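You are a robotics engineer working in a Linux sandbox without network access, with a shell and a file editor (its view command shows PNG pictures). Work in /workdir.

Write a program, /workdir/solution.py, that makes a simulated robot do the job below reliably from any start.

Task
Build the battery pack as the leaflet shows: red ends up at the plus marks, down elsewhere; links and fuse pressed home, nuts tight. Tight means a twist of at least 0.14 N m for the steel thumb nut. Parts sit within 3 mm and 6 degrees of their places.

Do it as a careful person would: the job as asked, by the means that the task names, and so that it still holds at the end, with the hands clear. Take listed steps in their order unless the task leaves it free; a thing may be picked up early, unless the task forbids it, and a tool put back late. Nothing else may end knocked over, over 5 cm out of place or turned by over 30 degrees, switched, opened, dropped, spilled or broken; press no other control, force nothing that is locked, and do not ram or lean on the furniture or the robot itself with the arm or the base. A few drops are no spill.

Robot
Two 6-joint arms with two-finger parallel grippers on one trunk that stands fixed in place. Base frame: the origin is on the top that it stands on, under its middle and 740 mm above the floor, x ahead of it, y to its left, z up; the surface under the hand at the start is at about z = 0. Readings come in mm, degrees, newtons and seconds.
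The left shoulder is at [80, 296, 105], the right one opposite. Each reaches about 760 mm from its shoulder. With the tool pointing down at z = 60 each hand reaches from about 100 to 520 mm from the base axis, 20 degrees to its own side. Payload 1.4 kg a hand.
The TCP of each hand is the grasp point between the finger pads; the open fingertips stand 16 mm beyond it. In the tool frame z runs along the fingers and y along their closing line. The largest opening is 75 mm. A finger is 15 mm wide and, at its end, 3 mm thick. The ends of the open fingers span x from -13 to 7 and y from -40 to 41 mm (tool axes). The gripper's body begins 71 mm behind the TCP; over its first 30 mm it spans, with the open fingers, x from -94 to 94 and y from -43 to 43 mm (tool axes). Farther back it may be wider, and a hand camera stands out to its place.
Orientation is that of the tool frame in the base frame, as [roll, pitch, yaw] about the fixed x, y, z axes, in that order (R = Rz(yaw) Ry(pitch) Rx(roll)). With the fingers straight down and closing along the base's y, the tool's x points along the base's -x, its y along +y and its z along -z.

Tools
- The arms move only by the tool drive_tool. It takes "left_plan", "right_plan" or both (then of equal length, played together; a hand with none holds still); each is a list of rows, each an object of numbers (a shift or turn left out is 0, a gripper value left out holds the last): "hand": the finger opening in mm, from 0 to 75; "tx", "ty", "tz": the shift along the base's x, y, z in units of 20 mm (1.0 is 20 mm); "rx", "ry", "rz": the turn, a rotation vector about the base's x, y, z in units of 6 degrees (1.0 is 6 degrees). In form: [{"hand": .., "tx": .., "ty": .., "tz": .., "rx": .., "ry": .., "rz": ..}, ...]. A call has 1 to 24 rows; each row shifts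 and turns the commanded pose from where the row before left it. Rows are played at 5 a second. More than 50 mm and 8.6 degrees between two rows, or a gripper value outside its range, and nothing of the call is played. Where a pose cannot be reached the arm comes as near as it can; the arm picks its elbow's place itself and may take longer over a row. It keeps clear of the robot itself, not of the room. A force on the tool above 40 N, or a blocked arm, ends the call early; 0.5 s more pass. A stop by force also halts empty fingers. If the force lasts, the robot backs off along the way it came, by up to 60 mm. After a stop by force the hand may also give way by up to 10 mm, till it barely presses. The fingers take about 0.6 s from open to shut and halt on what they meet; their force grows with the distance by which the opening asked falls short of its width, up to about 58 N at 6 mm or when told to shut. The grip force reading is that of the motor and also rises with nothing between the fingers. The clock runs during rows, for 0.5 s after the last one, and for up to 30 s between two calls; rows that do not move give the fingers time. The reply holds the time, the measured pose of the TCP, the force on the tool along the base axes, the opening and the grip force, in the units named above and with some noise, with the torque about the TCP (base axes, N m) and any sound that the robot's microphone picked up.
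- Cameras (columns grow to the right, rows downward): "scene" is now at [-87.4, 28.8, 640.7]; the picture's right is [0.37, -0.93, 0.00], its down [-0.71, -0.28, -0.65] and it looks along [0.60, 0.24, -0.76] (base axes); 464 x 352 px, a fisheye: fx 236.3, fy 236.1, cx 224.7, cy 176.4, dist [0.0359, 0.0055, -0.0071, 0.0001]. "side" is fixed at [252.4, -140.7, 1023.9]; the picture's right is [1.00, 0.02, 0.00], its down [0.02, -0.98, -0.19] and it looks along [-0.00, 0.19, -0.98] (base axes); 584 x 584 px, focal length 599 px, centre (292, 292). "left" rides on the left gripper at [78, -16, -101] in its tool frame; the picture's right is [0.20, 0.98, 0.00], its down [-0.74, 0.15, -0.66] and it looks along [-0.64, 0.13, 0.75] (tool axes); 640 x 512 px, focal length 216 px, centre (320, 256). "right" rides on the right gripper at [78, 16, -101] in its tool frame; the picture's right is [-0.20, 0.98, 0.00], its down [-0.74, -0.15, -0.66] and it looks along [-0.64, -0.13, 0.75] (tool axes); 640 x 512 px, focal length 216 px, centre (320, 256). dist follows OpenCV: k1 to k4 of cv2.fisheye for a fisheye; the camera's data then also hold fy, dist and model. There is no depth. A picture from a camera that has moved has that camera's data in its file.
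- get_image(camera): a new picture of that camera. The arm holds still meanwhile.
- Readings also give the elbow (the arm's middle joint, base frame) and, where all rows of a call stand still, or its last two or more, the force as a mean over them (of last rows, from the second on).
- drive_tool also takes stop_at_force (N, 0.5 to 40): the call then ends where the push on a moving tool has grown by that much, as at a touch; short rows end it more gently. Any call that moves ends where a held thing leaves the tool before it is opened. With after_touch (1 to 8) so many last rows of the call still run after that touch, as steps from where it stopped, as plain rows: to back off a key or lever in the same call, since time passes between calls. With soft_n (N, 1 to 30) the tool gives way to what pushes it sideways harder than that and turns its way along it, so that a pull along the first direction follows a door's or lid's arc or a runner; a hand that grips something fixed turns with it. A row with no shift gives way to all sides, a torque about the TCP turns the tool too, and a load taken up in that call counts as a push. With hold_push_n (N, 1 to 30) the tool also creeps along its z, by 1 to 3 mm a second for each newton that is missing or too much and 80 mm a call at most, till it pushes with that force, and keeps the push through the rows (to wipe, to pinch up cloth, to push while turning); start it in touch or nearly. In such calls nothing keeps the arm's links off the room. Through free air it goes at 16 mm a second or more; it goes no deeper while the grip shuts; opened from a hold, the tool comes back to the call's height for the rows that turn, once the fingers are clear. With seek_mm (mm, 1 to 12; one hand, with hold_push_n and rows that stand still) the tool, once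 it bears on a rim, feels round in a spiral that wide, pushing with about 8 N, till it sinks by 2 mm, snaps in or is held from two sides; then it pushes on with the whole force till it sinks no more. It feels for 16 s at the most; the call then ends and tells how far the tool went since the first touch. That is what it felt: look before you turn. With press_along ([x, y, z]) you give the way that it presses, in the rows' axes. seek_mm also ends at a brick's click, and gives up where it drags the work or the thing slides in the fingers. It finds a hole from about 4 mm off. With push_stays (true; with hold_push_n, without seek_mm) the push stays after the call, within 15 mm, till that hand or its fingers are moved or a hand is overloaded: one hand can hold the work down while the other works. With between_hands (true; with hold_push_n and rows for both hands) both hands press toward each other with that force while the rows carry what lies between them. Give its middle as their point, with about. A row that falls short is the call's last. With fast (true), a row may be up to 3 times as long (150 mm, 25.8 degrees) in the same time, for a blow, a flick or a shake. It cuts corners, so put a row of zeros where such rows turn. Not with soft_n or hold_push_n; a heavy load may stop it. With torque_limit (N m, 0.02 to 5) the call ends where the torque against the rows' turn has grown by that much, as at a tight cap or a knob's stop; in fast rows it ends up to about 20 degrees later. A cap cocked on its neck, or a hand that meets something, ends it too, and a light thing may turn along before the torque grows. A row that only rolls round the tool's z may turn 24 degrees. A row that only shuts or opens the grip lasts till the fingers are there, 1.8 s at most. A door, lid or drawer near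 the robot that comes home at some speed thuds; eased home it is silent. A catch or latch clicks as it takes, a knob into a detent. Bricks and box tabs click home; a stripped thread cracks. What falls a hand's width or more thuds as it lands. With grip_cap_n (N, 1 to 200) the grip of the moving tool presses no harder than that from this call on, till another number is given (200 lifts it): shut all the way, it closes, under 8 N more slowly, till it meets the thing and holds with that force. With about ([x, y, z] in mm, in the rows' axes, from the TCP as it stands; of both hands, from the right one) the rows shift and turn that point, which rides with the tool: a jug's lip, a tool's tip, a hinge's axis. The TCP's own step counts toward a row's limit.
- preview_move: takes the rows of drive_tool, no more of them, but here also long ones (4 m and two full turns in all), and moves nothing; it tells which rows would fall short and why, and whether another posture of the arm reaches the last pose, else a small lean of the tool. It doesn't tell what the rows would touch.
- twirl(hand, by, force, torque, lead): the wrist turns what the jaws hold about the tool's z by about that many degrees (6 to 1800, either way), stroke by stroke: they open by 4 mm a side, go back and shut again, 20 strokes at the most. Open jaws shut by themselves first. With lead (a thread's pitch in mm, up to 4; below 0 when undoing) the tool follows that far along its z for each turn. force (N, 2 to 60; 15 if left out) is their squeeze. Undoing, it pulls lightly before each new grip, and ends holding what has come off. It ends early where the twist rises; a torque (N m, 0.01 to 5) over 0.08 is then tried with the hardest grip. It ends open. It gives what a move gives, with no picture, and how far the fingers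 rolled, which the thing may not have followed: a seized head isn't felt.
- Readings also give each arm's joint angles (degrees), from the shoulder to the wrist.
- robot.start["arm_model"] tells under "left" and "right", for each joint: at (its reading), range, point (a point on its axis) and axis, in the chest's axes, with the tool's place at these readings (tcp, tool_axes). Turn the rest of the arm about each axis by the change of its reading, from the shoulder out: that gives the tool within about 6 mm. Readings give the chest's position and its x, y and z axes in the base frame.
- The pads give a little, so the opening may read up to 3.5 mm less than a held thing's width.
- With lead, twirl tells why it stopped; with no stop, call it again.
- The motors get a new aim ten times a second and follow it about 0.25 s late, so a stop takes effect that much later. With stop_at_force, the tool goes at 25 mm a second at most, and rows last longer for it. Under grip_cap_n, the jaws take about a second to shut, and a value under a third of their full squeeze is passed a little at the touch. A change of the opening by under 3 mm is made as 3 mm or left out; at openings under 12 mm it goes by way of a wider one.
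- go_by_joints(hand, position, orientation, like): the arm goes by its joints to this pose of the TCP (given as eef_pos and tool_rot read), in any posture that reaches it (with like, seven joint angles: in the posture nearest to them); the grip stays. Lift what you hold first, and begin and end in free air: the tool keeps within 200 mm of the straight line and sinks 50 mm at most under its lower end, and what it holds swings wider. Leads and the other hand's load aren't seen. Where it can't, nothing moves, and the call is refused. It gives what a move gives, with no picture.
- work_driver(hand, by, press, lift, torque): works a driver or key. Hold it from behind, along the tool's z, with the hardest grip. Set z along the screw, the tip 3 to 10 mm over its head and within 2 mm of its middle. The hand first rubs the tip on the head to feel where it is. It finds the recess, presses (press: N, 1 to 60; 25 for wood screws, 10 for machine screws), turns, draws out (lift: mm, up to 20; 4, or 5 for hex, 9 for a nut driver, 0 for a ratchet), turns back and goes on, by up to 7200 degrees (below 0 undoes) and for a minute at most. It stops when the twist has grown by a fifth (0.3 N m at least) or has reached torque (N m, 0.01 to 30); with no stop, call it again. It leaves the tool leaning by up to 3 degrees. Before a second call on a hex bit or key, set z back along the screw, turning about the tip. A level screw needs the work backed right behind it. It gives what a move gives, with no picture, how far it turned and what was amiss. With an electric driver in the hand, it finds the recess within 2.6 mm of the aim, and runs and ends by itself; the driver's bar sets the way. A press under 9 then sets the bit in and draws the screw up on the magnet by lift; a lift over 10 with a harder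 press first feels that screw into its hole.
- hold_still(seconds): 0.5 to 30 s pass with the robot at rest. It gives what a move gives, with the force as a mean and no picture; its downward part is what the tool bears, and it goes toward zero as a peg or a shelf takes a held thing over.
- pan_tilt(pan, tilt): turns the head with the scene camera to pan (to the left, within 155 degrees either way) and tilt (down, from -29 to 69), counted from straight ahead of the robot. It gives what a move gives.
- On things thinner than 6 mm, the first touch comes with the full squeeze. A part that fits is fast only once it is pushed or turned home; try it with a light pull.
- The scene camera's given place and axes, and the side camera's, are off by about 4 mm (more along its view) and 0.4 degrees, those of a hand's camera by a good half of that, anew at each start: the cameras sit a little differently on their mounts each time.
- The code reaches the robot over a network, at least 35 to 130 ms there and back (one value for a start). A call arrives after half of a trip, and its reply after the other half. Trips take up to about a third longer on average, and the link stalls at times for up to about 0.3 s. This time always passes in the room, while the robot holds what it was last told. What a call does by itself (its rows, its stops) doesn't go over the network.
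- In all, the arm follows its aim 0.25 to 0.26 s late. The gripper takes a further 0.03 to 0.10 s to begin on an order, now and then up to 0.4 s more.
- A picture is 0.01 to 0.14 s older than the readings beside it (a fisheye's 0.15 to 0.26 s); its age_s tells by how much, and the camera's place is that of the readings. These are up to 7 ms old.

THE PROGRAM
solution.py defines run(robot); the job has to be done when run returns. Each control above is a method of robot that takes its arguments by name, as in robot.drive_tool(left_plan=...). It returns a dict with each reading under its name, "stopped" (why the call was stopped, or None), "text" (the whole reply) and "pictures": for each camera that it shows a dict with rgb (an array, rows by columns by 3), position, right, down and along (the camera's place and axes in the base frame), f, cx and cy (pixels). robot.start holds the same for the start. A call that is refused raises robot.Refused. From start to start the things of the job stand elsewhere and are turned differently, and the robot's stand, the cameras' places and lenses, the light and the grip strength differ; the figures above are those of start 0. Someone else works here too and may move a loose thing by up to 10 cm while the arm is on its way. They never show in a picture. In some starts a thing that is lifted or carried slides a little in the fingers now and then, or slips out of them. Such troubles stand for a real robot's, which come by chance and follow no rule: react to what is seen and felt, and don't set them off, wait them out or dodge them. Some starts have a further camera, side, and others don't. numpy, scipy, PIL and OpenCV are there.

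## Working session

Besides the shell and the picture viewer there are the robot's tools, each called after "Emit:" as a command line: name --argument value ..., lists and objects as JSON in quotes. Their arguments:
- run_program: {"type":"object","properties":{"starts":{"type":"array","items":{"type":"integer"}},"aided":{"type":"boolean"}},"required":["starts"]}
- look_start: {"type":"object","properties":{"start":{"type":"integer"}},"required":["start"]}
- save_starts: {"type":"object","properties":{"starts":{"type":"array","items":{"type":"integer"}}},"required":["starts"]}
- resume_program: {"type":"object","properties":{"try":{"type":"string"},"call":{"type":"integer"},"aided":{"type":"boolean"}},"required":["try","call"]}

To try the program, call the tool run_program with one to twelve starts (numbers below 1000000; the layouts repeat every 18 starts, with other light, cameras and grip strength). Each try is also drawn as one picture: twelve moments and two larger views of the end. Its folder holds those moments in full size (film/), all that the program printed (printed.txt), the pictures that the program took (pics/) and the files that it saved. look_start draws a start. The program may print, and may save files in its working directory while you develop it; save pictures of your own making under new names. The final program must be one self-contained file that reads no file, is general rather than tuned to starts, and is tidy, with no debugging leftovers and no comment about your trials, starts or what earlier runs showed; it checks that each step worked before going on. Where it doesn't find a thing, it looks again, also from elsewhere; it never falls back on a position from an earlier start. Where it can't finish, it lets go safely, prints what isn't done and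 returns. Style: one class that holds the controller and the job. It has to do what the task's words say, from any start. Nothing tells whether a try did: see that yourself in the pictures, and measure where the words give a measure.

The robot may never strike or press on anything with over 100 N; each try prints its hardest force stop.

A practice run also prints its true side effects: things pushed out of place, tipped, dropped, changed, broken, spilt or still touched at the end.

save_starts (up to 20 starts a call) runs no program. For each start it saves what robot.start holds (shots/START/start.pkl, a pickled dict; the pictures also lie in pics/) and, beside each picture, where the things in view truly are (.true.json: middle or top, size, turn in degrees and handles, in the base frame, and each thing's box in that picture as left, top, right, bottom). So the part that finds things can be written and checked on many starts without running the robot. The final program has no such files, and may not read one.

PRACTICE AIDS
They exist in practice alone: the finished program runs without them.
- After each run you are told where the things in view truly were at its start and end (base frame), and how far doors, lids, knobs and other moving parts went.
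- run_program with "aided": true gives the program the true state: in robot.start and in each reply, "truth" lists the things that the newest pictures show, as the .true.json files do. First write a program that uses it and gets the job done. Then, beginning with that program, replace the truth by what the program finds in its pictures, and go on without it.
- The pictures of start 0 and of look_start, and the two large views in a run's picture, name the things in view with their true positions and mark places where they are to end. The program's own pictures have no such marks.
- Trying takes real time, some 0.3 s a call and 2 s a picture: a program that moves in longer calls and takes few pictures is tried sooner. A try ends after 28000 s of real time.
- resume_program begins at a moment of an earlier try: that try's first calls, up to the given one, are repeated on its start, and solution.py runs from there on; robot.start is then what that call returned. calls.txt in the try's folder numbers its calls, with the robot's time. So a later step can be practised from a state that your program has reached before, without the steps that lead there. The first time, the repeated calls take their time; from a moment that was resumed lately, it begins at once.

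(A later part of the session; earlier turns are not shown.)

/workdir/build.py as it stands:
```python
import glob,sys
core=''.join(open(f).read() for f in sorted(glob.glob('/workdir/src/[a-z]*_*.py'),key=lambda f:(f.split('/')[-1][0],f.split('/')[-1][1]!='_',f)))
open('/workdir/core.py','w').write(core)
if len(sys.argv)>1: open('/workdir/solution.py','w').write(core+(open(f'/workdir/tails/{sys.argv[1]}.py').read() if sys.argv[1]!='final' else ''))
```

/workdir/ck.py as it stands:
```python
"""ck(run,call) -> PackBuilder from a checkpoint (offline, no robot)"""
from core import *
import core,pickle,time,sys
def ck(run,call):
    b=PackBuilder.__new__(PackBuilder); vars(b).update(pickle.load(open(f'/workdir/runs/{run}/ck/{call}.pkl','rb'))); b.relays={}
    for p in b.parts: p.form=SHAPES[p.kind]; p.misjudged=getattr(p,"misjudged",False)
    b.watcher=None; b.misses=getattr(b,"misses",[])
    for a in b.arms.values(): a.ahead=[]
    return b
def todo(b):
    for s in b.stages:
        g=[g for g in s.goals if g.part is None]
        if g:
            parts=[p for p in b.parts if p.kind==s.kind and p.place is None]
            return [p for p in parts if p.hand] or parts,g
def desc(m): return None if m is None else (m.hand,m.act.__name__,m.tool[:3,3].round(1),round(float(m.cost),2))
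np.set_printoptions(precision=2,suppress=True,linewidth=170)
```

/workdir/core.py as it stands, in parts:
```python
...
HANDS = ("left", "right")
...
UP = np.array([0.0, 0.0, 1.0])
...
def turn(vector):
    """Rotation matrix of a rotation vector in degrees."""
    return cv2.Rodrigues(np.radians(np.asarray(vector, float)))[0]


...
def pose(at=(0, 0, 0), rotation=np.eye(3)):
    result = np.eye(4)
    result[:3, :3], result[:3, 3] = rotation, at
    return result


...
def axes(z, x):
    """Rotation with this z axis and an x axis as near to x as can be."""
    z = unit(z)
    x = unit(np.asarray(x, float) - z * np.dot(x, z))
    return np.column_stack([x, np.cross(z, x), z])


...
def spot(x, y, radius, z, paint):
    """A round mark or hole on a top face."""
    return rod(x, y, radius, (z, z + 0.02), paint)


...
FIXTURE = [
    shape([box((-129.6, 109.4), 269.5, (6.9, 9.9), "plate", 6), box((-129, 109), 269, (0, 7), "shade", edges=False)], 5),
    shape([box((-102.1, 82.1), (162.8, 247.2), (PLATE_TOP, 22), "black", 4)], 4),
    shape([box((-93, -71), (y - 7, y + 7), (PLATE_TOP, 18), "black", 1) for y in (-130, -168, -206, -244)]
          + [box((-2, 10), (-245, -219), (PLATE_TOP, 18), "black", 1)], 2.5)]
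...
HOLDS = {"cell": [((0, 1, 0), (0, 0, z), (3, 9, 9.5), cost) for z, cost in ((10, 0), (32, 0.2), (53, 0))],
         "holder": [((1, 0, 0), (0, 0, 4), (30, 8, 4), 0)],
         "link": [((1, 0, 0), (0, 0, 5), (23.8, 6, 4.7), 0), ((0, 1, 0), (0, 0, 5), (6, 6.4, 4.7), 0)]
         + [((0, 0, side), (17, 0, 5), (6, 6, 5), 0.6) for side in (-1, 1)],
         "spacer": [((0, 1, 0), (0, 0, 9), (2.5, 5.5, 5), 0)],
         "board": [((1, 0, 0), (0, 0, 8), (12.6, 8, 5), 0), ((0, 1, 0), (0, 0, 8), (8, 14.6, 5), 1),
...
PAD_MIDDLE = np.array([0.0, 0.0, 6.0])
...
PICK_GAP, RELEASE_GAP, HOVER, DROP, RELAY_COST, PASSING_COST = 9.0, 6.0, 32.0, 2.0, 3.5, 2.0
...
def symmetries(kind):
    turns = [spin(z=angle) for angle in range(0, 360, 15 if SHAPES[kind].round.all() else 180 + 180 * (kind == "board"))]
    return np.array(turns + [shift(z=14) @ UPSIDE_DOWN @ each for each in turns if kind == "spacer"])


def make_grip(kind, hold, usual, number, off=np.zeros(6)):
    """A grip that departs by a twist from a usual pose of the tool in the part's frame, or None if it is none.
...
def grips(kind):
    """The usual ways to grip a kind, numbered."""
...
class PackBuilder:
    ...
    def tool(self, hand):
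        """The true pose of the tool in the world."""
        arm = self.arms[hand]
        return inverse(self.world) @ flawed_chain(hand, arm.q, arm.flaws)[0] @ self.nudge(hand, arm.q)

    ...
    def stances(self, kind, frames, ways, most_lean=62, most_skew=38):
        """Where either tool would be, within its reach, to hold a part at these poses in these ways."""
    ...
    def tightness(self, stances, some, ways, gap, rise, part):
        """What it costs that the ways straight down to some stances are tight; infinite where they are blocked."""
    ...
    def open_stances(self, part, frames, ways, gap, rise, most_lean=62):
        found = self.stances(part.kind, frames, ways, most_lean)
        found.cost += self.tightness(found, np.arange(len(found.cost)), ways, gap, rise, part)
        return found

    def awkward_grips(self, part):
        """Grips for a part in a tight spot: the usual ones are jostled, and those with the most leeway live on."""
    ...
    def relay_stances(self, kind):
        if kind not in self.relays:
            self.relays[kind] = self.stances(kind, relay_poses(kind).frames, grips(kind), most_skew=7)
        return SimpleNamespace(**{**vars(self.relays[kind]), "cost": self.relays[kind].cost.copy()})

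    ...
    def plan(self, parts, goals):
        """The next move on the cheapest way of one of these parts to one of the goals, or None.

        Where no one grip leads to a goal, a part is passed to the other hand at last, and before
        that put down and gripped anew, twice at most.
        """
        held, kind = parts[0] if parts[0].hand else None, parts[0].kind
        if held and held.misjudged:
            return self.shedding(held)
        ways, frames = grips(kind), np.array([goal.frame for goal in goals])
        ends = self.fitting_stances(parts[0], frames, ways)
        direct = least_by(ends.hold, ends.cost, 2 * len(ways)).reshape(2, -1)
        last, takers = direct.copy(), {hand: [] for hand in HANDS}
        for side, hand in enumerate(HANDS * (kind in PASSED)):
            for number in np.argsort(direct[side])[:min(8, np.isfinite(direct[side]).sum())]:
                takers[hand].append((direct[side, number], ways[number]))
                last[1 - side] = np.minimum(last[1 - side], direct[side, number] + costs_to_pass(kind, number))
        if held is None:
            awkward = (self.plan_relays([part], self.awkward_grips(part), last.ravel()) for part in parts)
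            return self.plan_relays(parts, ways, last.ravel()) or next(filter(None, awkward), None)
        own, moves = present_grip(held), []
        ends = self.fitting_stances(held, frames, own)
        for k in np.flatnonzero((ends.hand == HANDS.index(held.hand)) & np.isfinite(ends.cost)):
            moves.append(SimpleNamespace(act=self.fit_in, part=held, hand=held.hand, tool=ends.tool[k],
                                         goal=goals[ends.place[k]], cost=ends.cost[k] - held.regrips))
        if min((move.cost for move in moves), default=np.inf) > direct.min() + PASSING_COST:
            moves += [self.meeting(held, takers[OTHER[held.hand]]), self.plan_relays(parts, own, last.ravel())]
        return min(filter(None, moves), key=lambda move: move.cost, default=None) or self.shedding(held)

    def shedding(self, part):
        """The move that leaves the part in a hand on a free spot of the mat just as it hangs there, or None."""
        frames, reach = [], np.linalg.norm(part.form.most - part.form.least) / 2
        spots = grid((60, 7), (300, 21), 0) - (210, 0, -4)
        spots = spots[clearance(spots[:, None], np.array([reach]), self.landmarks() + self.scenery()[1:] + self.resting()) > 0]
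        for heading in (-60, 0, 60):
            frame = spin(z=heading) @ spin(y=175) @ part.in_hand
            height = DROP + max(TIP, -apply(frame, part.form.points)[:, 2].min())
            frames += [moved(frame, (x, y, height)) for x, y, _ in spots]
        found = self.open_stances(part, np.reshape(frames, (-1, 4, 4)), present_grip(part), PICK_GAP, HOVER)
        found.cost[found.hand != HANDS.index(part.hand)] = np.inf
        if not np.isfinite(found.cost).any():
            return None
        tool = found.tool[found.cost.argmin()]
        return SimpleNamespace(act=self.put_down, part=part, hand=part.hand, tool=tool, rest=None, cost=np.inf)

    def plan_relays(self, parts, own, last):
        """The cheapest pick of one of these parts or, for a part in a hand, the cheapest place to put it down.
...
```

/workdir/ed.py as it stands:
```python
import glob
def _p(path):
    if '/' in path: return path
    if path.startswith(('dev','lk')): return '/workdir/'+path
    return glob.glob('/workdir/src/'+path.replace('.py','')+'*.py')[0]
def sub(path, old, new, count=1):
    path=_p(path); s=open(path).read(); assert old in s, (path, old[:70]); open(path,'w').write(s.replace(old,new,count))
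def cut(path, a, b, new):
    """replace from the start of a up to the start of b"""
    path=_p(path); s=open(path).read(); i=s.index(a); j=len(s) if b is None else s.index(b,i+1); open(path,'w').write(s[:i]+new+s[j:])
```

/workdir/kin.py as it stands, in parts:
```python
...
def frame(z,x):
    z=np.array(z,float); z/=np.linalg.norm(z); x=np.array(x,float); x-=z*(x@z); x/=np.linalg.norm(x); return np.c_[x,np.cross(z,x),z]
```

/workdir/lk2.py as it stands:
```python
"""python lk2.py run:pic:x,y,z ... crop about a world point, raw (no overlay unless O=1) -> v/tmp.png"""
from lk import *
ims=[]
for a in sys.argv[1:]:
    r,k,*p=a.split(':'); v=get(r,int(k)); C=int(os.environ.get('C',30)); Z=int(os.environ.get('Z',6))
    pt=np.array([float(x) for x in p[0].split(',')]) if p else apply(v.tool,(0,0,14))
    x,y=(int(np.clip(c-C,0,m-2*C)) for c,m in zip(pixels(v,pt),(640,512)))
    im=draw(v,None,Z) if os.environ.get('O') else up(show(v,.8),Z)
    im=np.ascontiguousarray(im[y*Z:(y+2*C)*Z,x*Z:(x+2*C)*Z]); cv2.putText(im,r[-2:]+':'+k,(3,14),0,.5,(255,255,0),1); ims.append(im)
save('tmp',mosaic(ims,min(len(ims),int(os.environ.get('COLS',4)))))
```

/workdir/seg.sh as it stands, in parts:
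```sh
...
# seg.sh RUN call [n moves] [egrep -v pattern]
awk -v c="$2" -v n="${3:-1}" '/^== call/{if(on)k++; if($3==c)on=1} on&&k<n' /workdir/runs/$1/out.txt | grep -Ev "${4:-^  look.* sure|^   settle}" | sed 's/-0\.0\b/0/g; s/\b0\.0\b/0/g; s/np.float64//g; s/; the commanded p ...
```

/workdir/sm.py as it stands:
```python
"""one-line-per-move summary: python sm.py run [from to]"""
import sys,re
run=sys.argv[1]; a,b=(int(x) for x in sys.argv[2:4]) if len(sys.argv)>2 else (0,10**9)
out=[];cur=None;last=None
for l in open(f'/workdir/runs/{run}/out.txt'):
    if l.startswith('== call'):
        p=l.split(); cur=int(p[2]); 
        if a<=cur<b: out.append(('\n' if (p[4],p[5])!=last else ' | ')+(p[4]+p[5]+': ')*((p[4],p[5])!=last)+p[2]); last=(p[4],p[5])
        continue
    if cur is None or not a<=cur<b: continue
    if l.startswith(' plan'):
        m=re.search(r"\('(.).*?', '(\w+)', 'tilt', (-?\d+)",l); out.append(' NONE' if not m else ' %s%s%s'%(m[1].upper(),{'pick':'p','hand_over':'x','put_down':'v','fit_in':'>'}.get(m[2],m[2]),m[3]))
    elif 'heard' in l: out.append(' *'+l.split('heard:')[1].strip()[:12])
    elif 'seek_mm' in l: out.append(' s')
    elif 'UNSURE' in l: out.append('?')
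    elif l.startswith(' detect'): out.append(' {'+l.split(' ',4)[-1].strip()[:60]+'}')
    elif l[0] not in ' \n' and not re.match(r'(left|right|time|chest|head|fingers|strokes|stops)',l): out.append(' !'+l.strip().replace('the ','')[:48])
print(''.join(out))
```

```bash
cd /workdir && cat lk.py | head -30; sed -n 1152,1170p runs/031_start115/out.txt | cut -c1-200; cat src/b2_things.py | sed -n 1,121p | grep -n -A22 "STAND\b" | head -60
```

```text
"""python lk.py run_dir pic pic ... : crops of looks with model overlay -> v/tmp.png"""
from dev import *
import sys
def looks(d):
    out={}
    f=open(glob.glob(f'/workdir/runs/{d}')[0]+'/looks.pkl','rb')
    while True:
        try: v=pickle.load(f)
        except EOFError: return out
        out[v.pic]=v
def get(d,k,cache={}):
    if d not in cache: cache[d]=looks(d)
    v=cache[d][k]; D=glob.glob(f'/workdir/runs/{d}')[0]
    v.image=np.array(Image.open([f for f in sorted(glob.glob(f'{D}/pics/*.png'),key=lambda f:int(os.path.basename(f).split('_')[0])) if '/000_' not in f][k-1]).convert('RGB')).astype(np.float32)
    v.own=[(gripper_shape(round(v.width)),v.tool)]; v.bodies=[(SHAPES[a],f) for a,f in v.parts]
    v.load=[(SHAPES[v.held[0]],v.tool@v.held[1])] if v.held else []
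    v.marks=[(f,np.eye(4)) for f in [base_shape(PLUS_LAYOUT)]+FIXTURE]; v.table=[(TABLE,np.eye(4))]+[(f,np.eye(4)) for f in FITTINGS]
    return v
def draw(v,crop=None,k=2):
    im=up(show(v,.8),k); e=seen_edges(v,v.marks+v.bodies+v.load,v.table)
    for p in pixels(v,e.points): cv2.circle(im,(int((p[0]+.5)*k),int((p[1]+.5)*k)),1,(0,255,0),-1)
    if crop:
        c=pixels(v,apply(v.tool,(0,0,18))); x,y=(int(np.clip(a-crop,0,m-2*crop)*k) for a,m in zip(c,(640,512))); im=im[y:y+2*crop*k,x:x+2*crop*k]
    im=np.ascontiguousarray(im); cv2.putText(im,str(v.pic),(3,14),0,.5,(255,255,0),1); return im
if __name__=='__main__':
    crop=int(os.environ.get('C',100)); k=int(os.environ.get('Z',2))
    ims=[draw(get(sys.argv[1],int(a)),crop,k) for a in sys.argv[2:]]
    save('tmp',mosaic(ims,min(len(ims),int(os.environ.get('COLS',3)))))
== call 1365 t=1906 fuse 1 cpu 232 MB 331
 plan 4.1s None
Trying anew: no way to handle the fuse.
  look 387 r sure 0.89/452 [-0.8 0.4 0.2 -0.1 -0.1 -0.2] tcp [-106.5 -148.3 97.4]
  look 388 r sure 0.87/383 [-0.4 0.2 0.2 -0.1 -0.1 0.1] tcp [-149.3 -76.0 60.1]
  look 389 r sure 0.87/236 [-0.6 0.2 -0.2 0.1 -0.0 -0.2] tcp [-109.9 -104.7 85.0]
   standing 3 WRONG fuse e0.07/124 o0.00 BAD [0.0 0.0 0.1] 0.0deg 
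 detect 3 views 2s fu[-141 -156 6]0.73t
== call 1371 t=1925 fuse 1 cpu 239 MB 331
 plan 1.9s None
Trying anew: no way to handle the fuse.
  look 390 r sure 0.83/235 [-0.3 -0.1 -0.4 -0.0 0.0 -0.2] tcp [-114.9 -108.4 85.3]
  look 391 r sure 0.87/421 [-0.8 0.4 0.0 -0.1 -0.2 0.0] tcp [-133.8 -114.4 90.9]
  look 392 r sure 0.87/403 [0.2 0.4 0.1 0.0 0.1 0.0] tcp [-120.8 -182.2 93.4]
   standing 3 WRONG fuse e0.01/61 o0.00 BAD [-0.0 -0.0 -0.0] 0.0deg 
 detect 3 views 2s fu[-141 -157 7]0.58t
  look 393 r sure 0.88/511 [-0.9 -0.6 0.3 -0.1 -0.1 0.2] tcp [-75.9 -262.6 111.1]
  look 394 r sure 0.87/436 [-0.3 -0.5 0.1 0.0 -0.0 0.1] tcp [-82.3 -107.4 112.4]
  look 395 r sure 0.86/462 [-0.8 1.0 0.2 -0.2 -0.1 -0.2] tcp [-29.0 -144.3 139.8]
38:STAND = shape([rod(0, 0, 52, (0, 30), "hand", False), rod(0, 0, 34, (30, 700), "hand", False)]
39-              + [box((24, 96), (y - 105, y + 105), (-1, 0.2), "hand", edges=False) for y in (-300, 300)]
40-              + [rod(60, y, 44, (0, 70), "hand", False) for y in (-300, 300)]
41-              + [rod(66, y, 58, (70, 145), "hand", False) for y in (-300, 300)])
42-
43-SHAPES = {
44-    "cell": shape([rod(0, 0, 9, (0, 56), "cell"), rod(0, 0, 9, (56, 63.5), "red"),
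45-                   rod(0, 0, 4, (63.5, 65), "steel", False), spot(0, 0, 7.4, -0.02, "steel")], 2),
46-    "holder": shape([box(29.9, 82, (0.2, 8), "white", 3)] + [spot(x, y, 9.5, 8, "shade") for x, y in SEATS]
47-                    + [spot(0, y, 2.9, 8, "shade") for y in STUDS]
48-                    + [patch(5.2, (y - 3.2, y + 3.2), 8, "shade") for y in ROWS], 2.5),
49-    "link": shape([box(23.6, 6.2, (0.3, 9.7), "orange", 0.5), box(4.8, 2.9, (-7.9, 0.4), "orange")], 1.5),
50-    "spacer": shape([rod(0, 0, 5.5, (0, 14), "black")], 1.2),
51-    "board": shape([box(20, 82, (0, 1.6), "green", 1), box(4, (FUSE_Y - 10, FUSE_Y + 10), (1.6, 9.6), "black"),
52-                    box((-1.5, 13.7), (41.6, 50.6), (1.6, 10.3), "yellow"),
53-                    box(12.6, 14.6, (1.6, 13.6), "fins", edges=False)], 2),
54-    "nut": shape([rod(0, 0, 9.4, (5, 14), "steel"), rod(0, 0, 6, (0, 5), "steel"), spot(0, 0, 2.3, 14, "black")], 1.2),
55-    "fuse": shape([box(9.2, 2.7, (0, 11.1), "fuse"), box(2.3, 2.15, (-7.2, 0), "fuse"),
56-                   box(8.2, 0.5, (-7, 0), "steel", edges=False)], 1)}
57-# How a kind goes into its place: from what height it comes straight down, at what height above its place it
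58-# meets the rim, how far below that it is surely inside, the pushes that seat it, and how far the tool may lean.
59-FITS = {kind: SimpleNamespace(rise=rise, entry=entry, bite=bite, pushes=pushes, lean=lean)
60-        for kind, rise, entry, bite, pushes, lean in (
```

View /workdir/runs/031_start115/film.png

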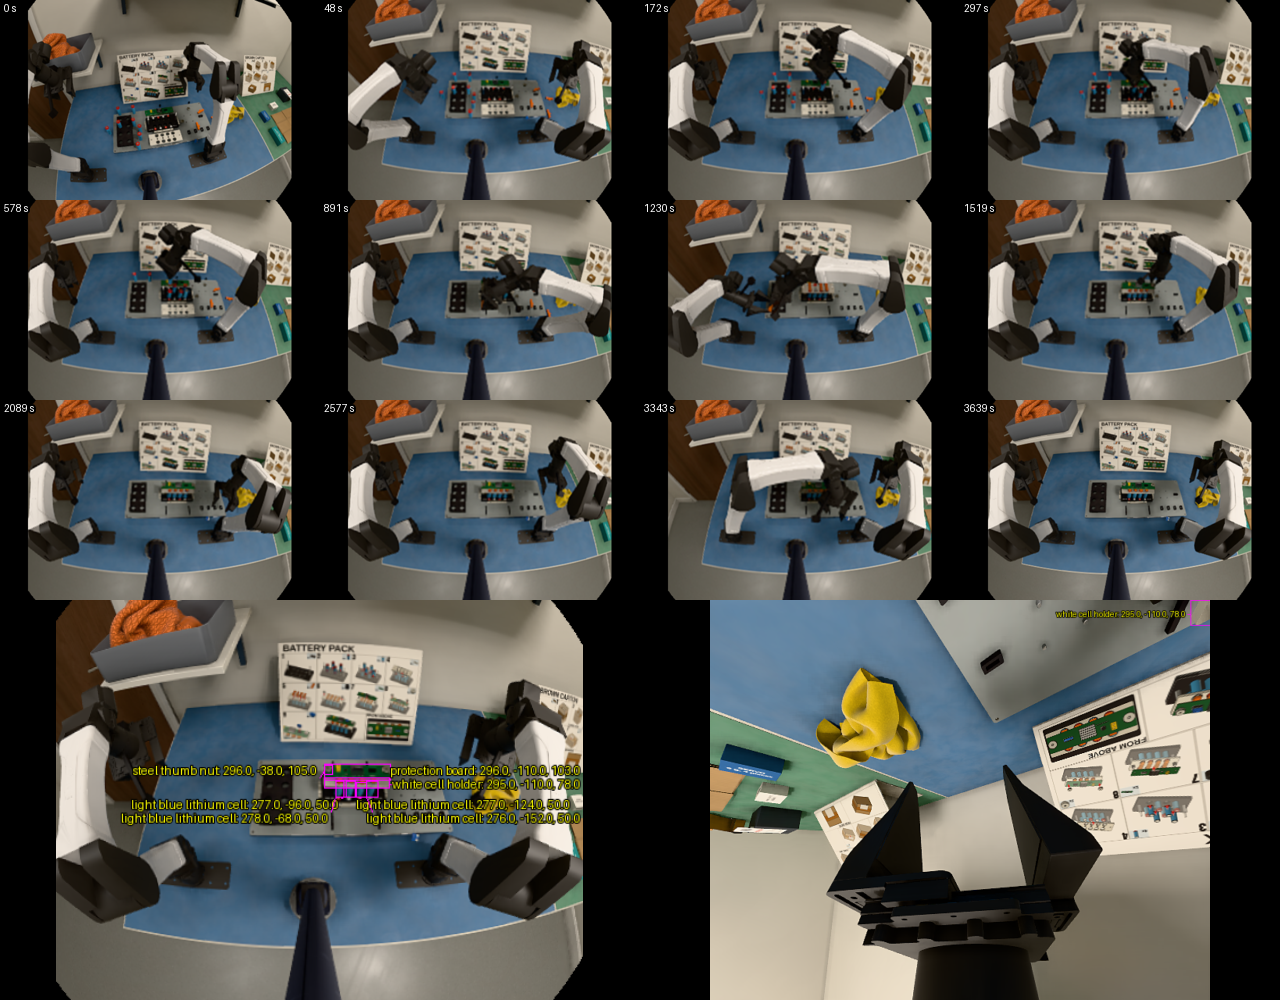

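```bash
cd /workdir && C=40 Z=4 python lk2.py 031_start115:387:-141,-156,6 031_start115:388:-141,-156,6 031_start115:389:-141,-156,6 031_start115:392:-141,-156,6 && cat > /tmp/a.py <<'E'
import sys; sys.path.insert(0,'/workdir')
from ck import *
for c in (1365,1371,1443,1515):
    b=ck('031_start115',c); parts,g=todo(b)
    for p in parts: print(c,p.frame[:3].round(2).tolist(),p.flat,p.doubtful)
print(FIXTURE[0].least,FIXTURE[0].most,b.world[:3,3])
E
python /tmp/a.py; grep -h "fu\[" runs/*_start{7,25,43,61,79,97}/out.txt 2>/dev/null | grep -o "fu\[[^]]*\][0-9.a-z]*" | sort | uniq -c | head -20
```

```text
1365 [[-0.76, -0.62, 0.2, -137.17], [0.26, -0.01, 0.97, -156.11], [-0.59, 0.79, 0.17, 7.78]] False False
1371 [[-0.88, -0.45, 0.14, -141.02], [0.19, -0.06, 0.98, -156.4], [-0.43, 0.89, 0.14, 6.48]] False False
1443 [[-0.78, -0.63, 0.06, -141.45], [0.17, -0.12, 0.98, -156.42], [-0.61, 0.77, 0.2, 8.27]] False True
1515 [[-0.88, -0.45, 0.13, -141.1], [0.2, -0.11, 0.97, -156.49], [-0.42, 0.89, 0.19, 6.34]] False True
[-129.6 -269.5    0. ] [109.4 269.5   9.9] [ 293.94 -112.44    0.  ]
      1 fu[-137 -156 8]0.60t
      1 fu[-137 -156 8]0.71t
      1 fu[-137 -156 8]0.78t
      1 fu[-141 -160 3]0.83
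```

View /workdir/v/tmp.png

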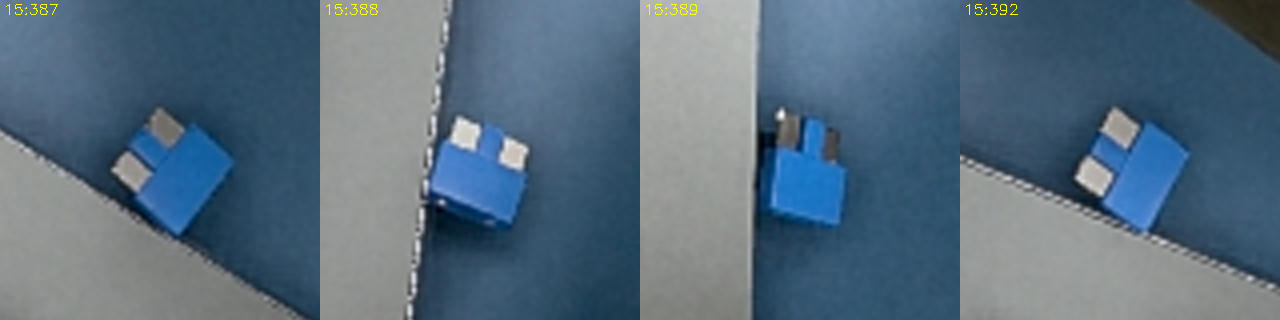

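```bash
cd /workdir && for d in runs/*_start{7,25,43,61,79,97}; do [ -f $d/out.txt ] && grep -q "fu\[" $d/out.txt && { echo $d; python sm.py $(basename $d) | grep '^fuse' | cut -c1-400; }; done; cat > /tmp/a.py <<'E'
import sys; sys.path.insert(0,'/workdir')
from ck import *
for c in (1365,1371,1443):
    b=ck('031_start115',c); parts,g=todo(b); p=parts[0]
    ways=grips('fuse')
    f=b.stances('fuse',p.frame[None],ways); print(c,len(ways),'stances',len(f.cost))
    t=b.tightness(f,np.arange(len(f.cost)),ways,PICK_GAP,HOVER,p)
    for k in np.argsort(-f.leeway)[:6]: print('  ',HANDS[f.hand[k]],ways[f.way[k]].hold[:2],f.tool[k][:3,2],f.tool[k][:3,1],f.leeway[k].round(1),t[k])
    w=b.awkward_grips(p); f=b.open_stances(p,p.frame[None],w,PICK_GAP,HOVER)
    for k in np.argsort(-f.leeway)[:4]: print(' awk',HANDS[f.hand[k]],w[f.way[k]].hold[:2],f.tool[k][:3,2],f.tool[k][:3,1],f.leeway[k].round(1),f.cost[k],w[f.way[k]].off)
E
python /tmp/a.py; sed -n 1,37p src/b2_things.py; sed -n 57,121p src/b2_things.py
```

```text
runs/025_start61
fuse1: 1211 Rp5 !Trying anew: right hand missed fuse. {1s fu[-141 -160 3]0.83} | 1229 Rp-8 | 1245 Rv-7 | 1259 Lp10 | 1277 Lx-40 | 1296 R>20 s *snap !The battery pack is built.
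runs/026_start79
runs/030_start97
1365 146 stances 0
 awk right ((0, 0, 1), (0, 0, 2)) [-0.46  0.   -0.89] [ 0.01  1.   -0.01] 3.7 3.9588402670332914 [ 6.99 -0.62 -4.66 14.   -5.   -3.7 ]
 awk right ((0, 0, 1), (0, 0, 2)) [-0.48  0.08 -0.87] [0.14 0.99 0.01] 2.9 3.6485003480428553 [ 8.    0.02 -3.39  9.16 -3.4   2.09]
 awk right ((0, 0, 1), (0, 0, 2)) [-0.47  0.02 -0.88] [0.02 1.   0.01] 2.9 3.832686712292812 [ 9.    0.5  -2.19 12.8  -3.86 -3.83]
 awk right ((0, 0, 1), (0, 0, 2)) [-0.48  0.11 -0.87] [0.14 0.99 0.05] 2.7 3.89931009022822 [ 9.   -0.1  -2.87  7.58 -3.    0.71]
1371 146 stances 0
 awk right ((0, 0, 1), (0, 0, 2)) [-0.37  0.22 -0.9 ] [0.41 0.91 0.06] -0.1 inf [-0.1   2.   -0.9  -1.09  5.   16.25]
 awk right ((0, 0, 1), (0, 0, 2)) [-0.38  0.19 -0.9 ] [0.37 0.93 0.03] -0.6 inf [ 1.61  2.    1.    0.91  5.   14.57]
 awk right ((0, 0, 1), (0, 0, 2)) [-0.38  0.19 -0.9 ] [0.37 0.93 0.04] -0.7 inf [ 2.06  2.    1.    0.8   5.   14.27]
 awk right ((0, 0, 1), (0, 0, 2)) [-0.38  0.13 -0.92] [0.33 0.95 0.  ] -0.8 inf [-1.77  2.   -1.56  3.53  3.73 12.67]
1443 146 stances 0
 awk right ((0, 0, 1), (0, 0, 2)) [-0.47  0.09 -0.88] [0.16 0.99 0.01] 4.3 3.3949397761949243 [ 3.85 -0.77 -6.    6.01 -3.45 10.97]
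 awk right ((0, 0, 1), (0, 0, 2)) [-0.47  0.03 -0.88] [0.04 1.   0.02] 3.9 3.318110246266146 [ 4.64  2.   -5.01  9.58 -3.41  4.9 ]
 awk right ((0, 0, 1), (0, 0, 2)) [-0.47  0.07 -0.88] [0.12 0.99 0.01] 3.5 3.30975449333247 [ 4.64 -0.68 -5.07  7.46 -3.92  8.73]
 awk right ((0, 0, 1), (0, 0, 2)) [-0.45 -0.02 -0.89] [-0.01  1.   -0.02] 3.5 3.3258543585725775 [ 2.95  1.89 -5.67 12.88 -4.71  3.69]


# ---------------------------------------------------------------- the workplace and the parts

SEATS = [(x, y) for x in (18, -18) for y in (42, 14, -14, -42)]
ROWS, STUDS = (42, 14, -14, -42), (72, -72)
PLATE_TOP, BASE_TOP, SEAT_FLOOR, SHOULDER, STUD_TOP = 10.0, 27.0, 17.2, 74.0, 104.5
MARK_X, FUSE_Y = 34.5, -38.0
PLUS_LAYOUT = [(x > 0) == (y in (14, -42)) for x, y in SEATS]


def base_shape(plus):
    """The pack's base in its fixture, with a red or white mark beside each seat."""
    return shape(
        [box(42, 85, (PLATE_TOP, BASE_TOP), "black", 5)] + [spot(x, y, 9.4, BASE_TOP, "pit") for x, y in SEATS]
        + [spot(np.sign(x) * MARK_X, y, 5.4, BASE_TOP, "red" if red else "mark") for (x, y), red in zip(SEATS, plus)]
        + [box(sorted((s * 43.2, s * 50.6)), 50.6, (PLATE_TOP, 20), "rail", 1) for s in (-1, 1)]
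        + [box(24.8, sorted((s * 86.1, s * 93.6)), (PLATE_TOP, 20), "rail", 1) for s in (-1, 1)], 3)


FIXTURE = [
    shape([box((-129.6, 109.4), 269.5, (6.9, 9.9), "plate", 6), box((-129, 109), 269, (0, 7), "shade", edges=False)], 5),
    shape([box((-102.1, 82.1), (162.8, 247.2), (PLATE_TOP, 22), "black", 4)], 4),
    shape([box((-93, -71), (y - 7, y + 7), (PLATE_TOP, 18), "black", 1) for y in (-130, -168, -206, -244)]
          + [box((-2, 10), (-245, -219), (PLATE_TOP, 18), "black", 1)], 2.5)]
FITTINGS = [
    shape([solid for y in STUDS for solid in (rod(0, y, 5.2, (BASE_TOP, SHOULDER), "steel", False),
                                              rod(0, y, 2.5, (SHOULDER, STUD_TOP), "steel", False))]),
    shape([rod(x, y, 2, (PLATE_TOP, 16), "steel", False) for x in (24, -20) for y in (-136, -176)]),
    shape([box(x, (y - 2.8, y + 2.8), (PLATE_TOP, 17.9), "black", edges=False)
           for x in ((63.5, 96.5), (-116, -68)) for y in (-49.2, 49.2)])]
TABLE = shape([box((-400, 400), (-900, 595), (-30, 0), "mat", edges=False)])
ROOM = [shape([box((52, 420), (268, 600), (335, 520), "paper", edges=False)]),
        shape([box((390, 420), 900, (0, 900), "paper", edges=False)]),
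        shape([box((-90, 60), (-565, -372), (0, 35), "yellow", edges=False)]),
        shape([box((-330, 400), (-900, -610), (0, 70), "green", edges=False)])]
LEAFLET = shape([box((0, 6), 215, (0, 320), "paper", edges=False)])
# How a kind goes into its place: from what height it comes straight down, at what height above its place it
# meets the rim, how far below that it is surely inside, the pushes that seat it, and how far the tool may lean.
FITS = {kind: SimpleNamespace(rise=rise, entry=entry, bite=bite, pushes=pushes, lean=lean)
        for kind, rise, entry, bite, pushes, lean in (
    ("cell", 72, 9.8, 1.8, (12, 20, 28), 36), ("holder", 40, 30.5, 1.8, (10, 18, 26), 36),
    ("link", 28, 7.5, 1.8, (21, 30, 30), 26), ("spacer", 32, 22.5, 1.8, (5, 12), 26), ("board", 24, 8.5, 1.8, (6, 12), 36),
    ("nut", 16, 6.9, 1.1, (5,), 16), ("fuse", 24, 7.2, 1.8, (21, 30, 30), 26))}
PITCH, SNUG, TIGHT = 0.8, 0.15, 0.25
NEEDED = {"cell": 8, "holder": 1, "link": 4, "spacer": 2, "board": 1, "nut": 2, "fuse": 1}


# ---------------------------------------------------------------- the gripper

TIP, FINGER_FRONT, OPEN = 16.0, 7.0, 74.0


def finger_back(z):
    return np.interp(z, [-58, -50, -36, -18, -5, 8, 13, 16], [-94, -75, -52, -34, -22.5, -10.8, -7, -3])


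def finger_thickness(z):
    return np.interp(z, [-55, -30, -12, 16], [22, 15, 7.6, 2.8])


@functools.lru_cache(maxsize=None)
def gripper_shape(width):
    """The gripper as a camera sees it, a little oversize."""
    solids = [box((-94, 8), 45, (-100, -64), "hand", edges=False), rod(-44, 0, 31, (-200, -100), "hand", False)]
    levels = [-64, -52, -40, -29, -19, -10, -3, 3, 8, 12, 16.5]
    for low, high in zip(levels, levels[1:]):
        for side in (-1, 1):
            span = sorted((side * (width / 2 + 0.2), side * (width / 2 + finger_thickness(low) + 0.5)))
            solids.append(box((finger_back(low), FINGER_FRONT + 0.5), span, (low, high), "hand", edges=False))
    return shape(solids)


@functools.lru_cache(maxsize=None)
def gripper_balls(hand, width):
    """Balls that fill the gripper and its camera: centres in the tool frame, and radii."""
    balls, z = [], TIP - 1.6
    while z > -62:
        radius = finger_thickness(z) / 2
        back, front = finger_back(z) + 1.2 * radius, FINGER_FRONT - radius
        for x in np.linspace(back, front, int((front - back) / (1.7 * radius)) + 2):
            balls += [(x, side * (width / 2 + radius), z, radius + 0.04 * (TIP - 2 - z)) for side in (-1, 1)]
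        z -= 1.6 * radius
    balls += [(x, y, -82, 23) for x in (-78, -54, -31, -8) for y in (-29, 0, 29)]
    balls += [(-44, 0, z, 36) for z in (-115, -145, -175)] + [(x, (x + 44) / 8 * MIRROR[hand], -120, 13) for x in (0, 20, 40, 60)]
    balls += [(-90, y, -57, 6.5) for y in np.linspace(-1, 1, 9) * max(42, width / 2 + 16)] + [(86, y * MIRROR[hand], -112, 20) for y in (5, 27)]
    balls = np.array(balls)
    return balls[:, :3], balls[:, 3]


ARM_RADII = np.array([42.0] * 6 + [50] + [40] * 5 + [44, 40, 38, 42, 38, 40, 38])


def arm_balls(centres, lines):
    """Centres of balls along the links of an arm; see ARM_RADII. The forearm and the wrist are cranked."""
    shoulder, elbow, knuckle, wrist = (centres[..., k, None, :] for k in (1, 2, 3, 4))
    shares, hinge = np.arange(6)[:, None] / 6, lines[..., 2, None, :]
    crank, outward = np.cross(unit(knuckle - elbow), hinge), np.cross(unit(wrist - knuckle), hinge)
    forearm = elbow + shares * (knuckle - elbow) + np.array([0, 44, 38, 28, 18, 9])[:, None] * crank
    return np.concatenate([shoulder + shares * (elbow - shoulder), forearm, knuckle, (knuckle + wrist) / 2, wrist,
                           wrist + 56 * outward, wrist + 76 * outward, (knuckle + wrist) / 2 + 48 * outward,
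                           knuckle + 22 * outward], -2)
```

```bash
cd /workdir && cat > /tmp/a.py <<'E'
import sys; sys.path.insert(0,'/workdir')
from ck import *
b=ck('031_start115',1365); parts,g=todo(b); p=parts[0]
ways=grips('fuse')
orig=b.plan_relays
def pr(parts,own,last):
    r=orig(parts,own,last)
    if own is not ways:
        f=b.open_stances(p,p.frame[None],own,PICK_GAP,HOVER)
        rel=b.relay_stances('fuse')
        for h in sorted(set(f.hold[np.isfinite(f.cost)])):
            w=ways[h%len(ways)]
            print('hold',h,w.hold[:2],'z in part',w.tool[:3,2],'last',last[h],'relay stances',(rel.hold==h).sum())
        print([ (h,tuple(ways[h%len(ways)].tool[:3,2].round(2)),int((rel.hold==h).sum())) for h in sorted(set(rel.hold)) if ways[h%len(ways)].hold[0]==(0,0,1) and h>=len(ways)])
        print('last finite',[(h,ways[h%len(ways)].hold[:2],tuple(ways[h%len(ways)].tool[:3,2].round(1))) for h in np.flatnonzero(np.isfinite(last)) if h>=len(ways)][::4])
    return r
b.plan_relays=pr
print(desc(b.plan(parts,g)))
E
python /tmp/a.py | sed 's/np.float64//g; s/np.int64//g' | cut -c1-1500
```

```text
hold 267 ((0, 0, 1), (0, 0, 2)) z in part [-0.94  0.34  0.  ] last inf relay stances 0
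hold 283 ((0, 0, 1), (0, 0, 2)) z in part [ 0.94 -0.34  0.  ] last inf relay stances 0
[((260), ((0.0), (1.0), (0.0)), 893), ((261), ((-0.17), (0.98), (0.0)), 931), ((262), ((-0.34), (0.94), (0.0)), 915), ((263), ((-0.5), (0.87), (0.0)), 833), ((264), ((-0.57), (0.82), (0.0)), 482), ((265), ((-0.64), (0.77), (0.0)), 41), ((272), ((-0.71), (-0.71), (0.0)), 712), ((273), ((-0.64), (-0.77), (0.0)), 745), ((274), ((-0.34), (-0.94), (0.0)), 861), ((275), ((-0.17), (-0.98), (0.0)), 864), ((276), ((-0.0), (-1.0), (0.0)), 893), ((277), ((0.17), (-0.98), (0.0)), 931), ((278), ((0.34), (-0.94), (0.0)), 915), ((279), ((0.5), (-0.87), (0.0)), 833), ((280), ((0.57), (-0.82), (0.0)), 482), ((281), ((0.64), (-0.77), (0.0)), 41), ((288), ((0.71), (0.71), (0.0)), 712), ((289), ((0.64), (0.77), (0.0)), 745), ((290), ((0.34), (0.94), (0.0)), 861), ((291), ((0.17), (0.98), (0.0)), 864)]
last finite [((146), ((1, 0, 0), (0, 0, 6)), ((0.0), (0.0), (-1.0))), ((167), ((0, 1, 0), (0, 0, 7.5)), ((-0.2), (0.0), (-1.0)))]
None
```

```bash
cd /workdir && cat > /tmp/x.py <<'E'
import sys; sys.path.insert(0,'/workdir')
from ed import *
sub('e3_','''            awkward = (self.plan_relays([part], self.awkward_grips(part), last.ravel()) for part in parts)
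            return self.plan_relays(parts, ways, last.ravel()) or next(filter(None, awkward), None)
''','''            return next(filter(None, self.picks(parts, last.ravel())), None)
''')
sub('e3_','''    def shedding(self, part):''','''    def picks(self, parts, last):
        """Picks to choose from, or None each: by a usual grip, by an awkward one, and one that only gets a part out of its spot."""
        yield self.plan_relays(parts, grips(parts[0].kind), last)
        for part in parts:
            yield self.plan_relays([part], self.awkward_grips(part), last)
        for part in [part for part in parts if part.rechecked]:
            yield self.plan_relays([part], self.awkward_grips(part), np.zeros(len(last)))

    def shedding(self, part):''')
E
python /tmp/x.py; python build.py mix; cat dry2.py | head -40; cat > /tmp/a.py <<'E'
import sys; sys.path.insert(0,'/workdir')
from ck import *
for c in (1371,1443,1515,1590,1661,1735):
    b=ck('031_start115',c); parts,g=todo(b); t=time.time(); m=b.plan(parts,g); print(c,parts[0].frame[:3,0],desc(m),m and (m.grip.number,m.grip.off),round(time.time()-t))
E
python /tmp/a.py; cat resume.txt; cat devjob.py | sed -n 1,200p | grep -n -i -B2 -A12 resume | head -60
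```

```text
"""dry run of one stage from real checkpoints: python dry2.py kind run..."""
from dry import *
from ck import ck
import re
kind=sys.argv[1]
for run in sys.argv[2:]:
    m=re.search(r'== call (\d+) t=\d+ %s'%kind,open(f'runs/{run}/out.txt').read())
    if not m: continue
    b=ck(run,int(m[1])); b.robot=Dry(b); b.note(b.robot.reply()); b.barred=[]
    for p in b.parts: p.rechecked=True
    b.stages=[s for s in b.stages if s.kind==kind]
    for s in b.stages:
        for g in s.goals: g.tries=0
    PackBuilder.review=lambda s: None
    print(run,int(run.split('start')[1])%18,end=' ')
    try: b.assemble()
    except Skip: print('SKIP')
1371 [-0.88  0.19 -0.43] None None 6
1443 [-0.78  0.17 -0.61] None None 5
1515 [-0.88  0.2  -0.42] None None 5
1590 [-0.88  0.19 -0.43] None None 5
1661 [-0.88  0.2  -0.44] None None 5
1735 [-0.89  0.19 -0.42] None None 5
/workdir/runs/020_start5/ck/912.pkl
90-    b=G['PackBuilder'].__new__(G['PackBuilder'])
91-    if robot.start['time']>1:
92:        path=open('/workdir/resume.txt').read().strip(); vars(b).update(pickle.load(open(path,'rb'))); b.robot=robot; b.relays={}; b.note(robot.start)
93-        robot.n=int(os.path.basename(path)[:-4]); robot.t=robot.start['time']
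94-        for p in b.parts: p.form=G['SHAPES'][p.kind]
95-        b.misses=getattr(b,'misses',[])
96-        for s in b.stages:
97-            for g in s.goals: g.tries=getattr(g,'tries',0)
98-        instrument(G,b,robot)
99-    else:
100-        b.__init__(robot); instrument(G,b,robot); b.prepare()
101-    if tweak: tweak(b)
102-    b.assemble()
```

```bash
cd /workdir && cat > /tmp/a.py <<'E'
import sys; sys.path.insert(0,'/workdir')
from ck import *
rng=np.random.default_rng(0)
print([(w.number,tuple(w.tool[:2,2].round(2).tolist()),w.tool[:2,3].round(1).tolist()) for w in grips('fuse') if w.hold[0]==(0,0,1)])
for c in (1371,1515):
    b=ck('031_start115',c); parts,g=todo(b); p=parts[0]
    tries=[]
    for hold in HOLDS['fuse']:
        closing,middle=hold[:2]; across=np.abs(closing)<1
        for ang in range(0,360,5):
            way=turn(np.multiply(closing,ang))@(-UP if across[2] else np.eye(3)[1]); R=axes(way,np.cross(closing,way)); u=pose(middle-R@PAD_MIDDLE,R)
            if min((p.frame@s@u)[2,2] for s in symmetries('fuse'))>-0.6: continue
            for _ in range(150):
                w=make_grip('fuse',hold,u,0,rng.uniform((-7,-2,-10,-20,-3,-25),(9,2,2,20,3,25)))
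                if w: tries.append(w)
    f=b.open_stances(p,p.frame[None],tries,PICK_GAP,HOVER); print(c,len(tries),len(f.cost),np.isfinite(f.cost).sum())
    for k in np.argsort(np.minimum(f.cost,50-f.leeway))[:8]: w=tries[f.way[k]]; print(' ',HANDS[f.hand[k]],w.hold[0],f.tool[k][:3,2],f.tool[k][:3,1],f.leeway[k].round(1),f.cost[k].round(1),w.off.round(1),w.tool[:2,2],w.tool[:2,3])
E
python /tmp/a.py
```

```text
[(114, (0.0, 1.0), [0.0, -14.5]), (115, (-0.17, 0.98), [1.0, -14.9]), (116, (-0.34, 0.94), [2.1, -14.8]), (117, (-0.5, 0.87), [5.6, -14.2]), (118, (-0.57, 0.82), [6.4, -13.8]), (119, (-0.64, 0.77), [7.1, -13.3]), (120, (-0.71, 0.71), [7.7, -12.9]), (121, (-0.94, 0.34), [9.0, -2.1]), (122, (-0.98, 0.17), [8.8, -1.0]), (123, (-1.0, 0.0), [8.0, -0.0]), (124, (-0.98, -0.17), [8.4, 1.0]), (125, (-0.94, -0.34), [8.3, 2.1]), (126, (-0.71, -0.71), [6.4, 14.2]), (127, (-0.64, -0.77), [8.2, 14.7]), (128, (-0.34, -0.94), [2.1, 15.5]), (129, (-0.17, -0.98), [1.0, 15.3]), (130, (-0.0, -1.0), [0.0, 14.5]), (131, (0.17, -0.98), [-1.0, 14.9]), (132, (0.34, -0.94), [-2.1, 14.8]), (133, (0.5, -0.87), [-5.6, 14.2]), (134, (0.57, -0.82), [-6.4, 13.8]), (135, (0.64, -0.77), [-7.1, 13.3]), (136, (0.71, -0.71), [-7.7, 12.9]), (137, (0.94, -0.34), [-9.0, 2.1]), (138, (0.98, -0.17), [-8.8, 1.0]), (139, (1.0, -0.0), [-8.0, 0.0]), (140, (0.98, 0.17), [-8.4, -1.0]), (141, (0.94, 0.34), [-8.3, -2.1]), (142, (0.71, 0.71), [-6.4, -14.2]), (143, (0.64, 0.77), [-8.2, -14.7]), (144, (0.34, 0.94), [-2.1, -15.5]), (145, (0.17, 0.98), [-1.0, -15.3])]
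1371 18220 685 0
  right (0, 0, 1) [-0.43  0.13 -0.89] [0.19 0.98 0.05] -1.3 inf [ 1.7  1.3 -9.8  3.1 -2.5  5. ] [ 0.79 -0.61] [-11.78  10.69]
  right (0, 0, 1) [-0.44  0.15 -0.89] [0.29 0.96 0.02] -1.5 inf [ 6.   1.  -5.6  2.7  2.7 10.5] [-0.8   0.61] [  5.23 -11.87]
  right (0, 0, 1) [-0.43  0.15 -0.89] [0.21 0.98 0.06] -1.6 inf [ 1.2 -0.7 -9.4  2.1  2.7  5.3] [ 0.8  -0.61] [-11.15  10.61]
  right (0, 0, 1) [-0.46 -0.04 -0.89] [ 0.06  1.   -0.07] -1.6 inf [ 6.6 -0.3 -5.9 12.9 -1.8  1.6] [ 0.8 -0.6] [-5.87 12.42]
  right (0, 0, 1) [ 0.12 -0.19 -0.97] [ 0.23  0.96 -0.16] -2.0 inf [-1.6  1.9 -7.4 17.8  1.9  1.9] [-0.29  0.96] [  5.21 -12.45]
  right (0, 0, 1) [-0.41  0.16 -0.9 ] [ 0.4   0.91 -0.02] -2.1 inf [ 4.8  1.4 -6.7  1.6  1.  17.8] [-0.78  0.63] [  6.67 -11.77]
  right (0, 0, 1) [-0.35 -0.05 -0.94] [ 0.23  0.96 -0.13] -2.1 inf [ 6.2 -0.3 -5.3 12.8  0.1  9.7] [-0.71  0.71] [  3.62 -12.32]
  right (0, 0, 1) [-0.46  0.03 -0.89] [ 0.09  1.   -0.01] -2.2 inf [ 8.  -2.  -5.2  8.8 -1.6  1.6] [ 0.8 -0.6] [-4.49 13.16]
1515 18603 570 0
  right (0, 0, 1) [-0.42  0.2  -0.88] [0.33 0.94 0.06] -1.4 inf [ 5.9 -1.  -7.   1.8  1.8 13.5] [ 0.79 -0.62] [-6.24 12.74]
  right (0, 0, 1) [-0.51  0.03 -0.86] [ 0.09  1.   -0.01] -1.6 inf [ 4.4 -0.4 -7.1 11.3  1.4  3.4] [ 0.83 -0.55] [-8.29 10.98]
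  right (0, 0, 1) [-0.42  0.03 -0.91] [ 0.13  0.99 -0.02] -1.9 inf [ 2.6  0.5 -8.  11.   0.5  4.9] [ 0.77 -0.64] [-9.1  10.92]
  right (0, 0, 1) [-0.08 -0.08 -0.99] [ 0.39  0.92 -0.11] -2.4 inf [-3.4  0.5 -8.4 15.3 -2.8 16.7] [-0.46  0.89] [  9.86 -10.88]
  right (0, 0, 1) [-0.13 -0.04 -0.99] [ 0.41  0.91 -0.09] -2.7 inf [ 3.2 -1.7 -5.5 14.3  0.3 17.9] [-0.5   0.86] [  2.99 -11.61]
  right (0, 0, 1) [-0.22 -0.06 -0.97] [ 0.31  0.94 -0.13] -2.8 inf [ 4.3  1.7 -3.3 15.8  1.  13.7] [ 0.59 -0.81] [-1.89 10.05]
  right (0, 0, 1) [-0.32  0.28 -0.9 ] [0.53 0.84 0.07] -2.9 inf [ 2.3  0.9 -7.  -4.7 -2.8 24.9] [ 0.73 -0.68] [-8.32 10.36]
  right (0, 0, 1) [-0.1  -0.13 -0.99] [ 0.38  0.91 -0.16] -3.0 inf [ 6.2 -0.6 -2.5 18.7 -2.2 16.5] [-0.47  0.88] [ -1.34 -10.53]
```

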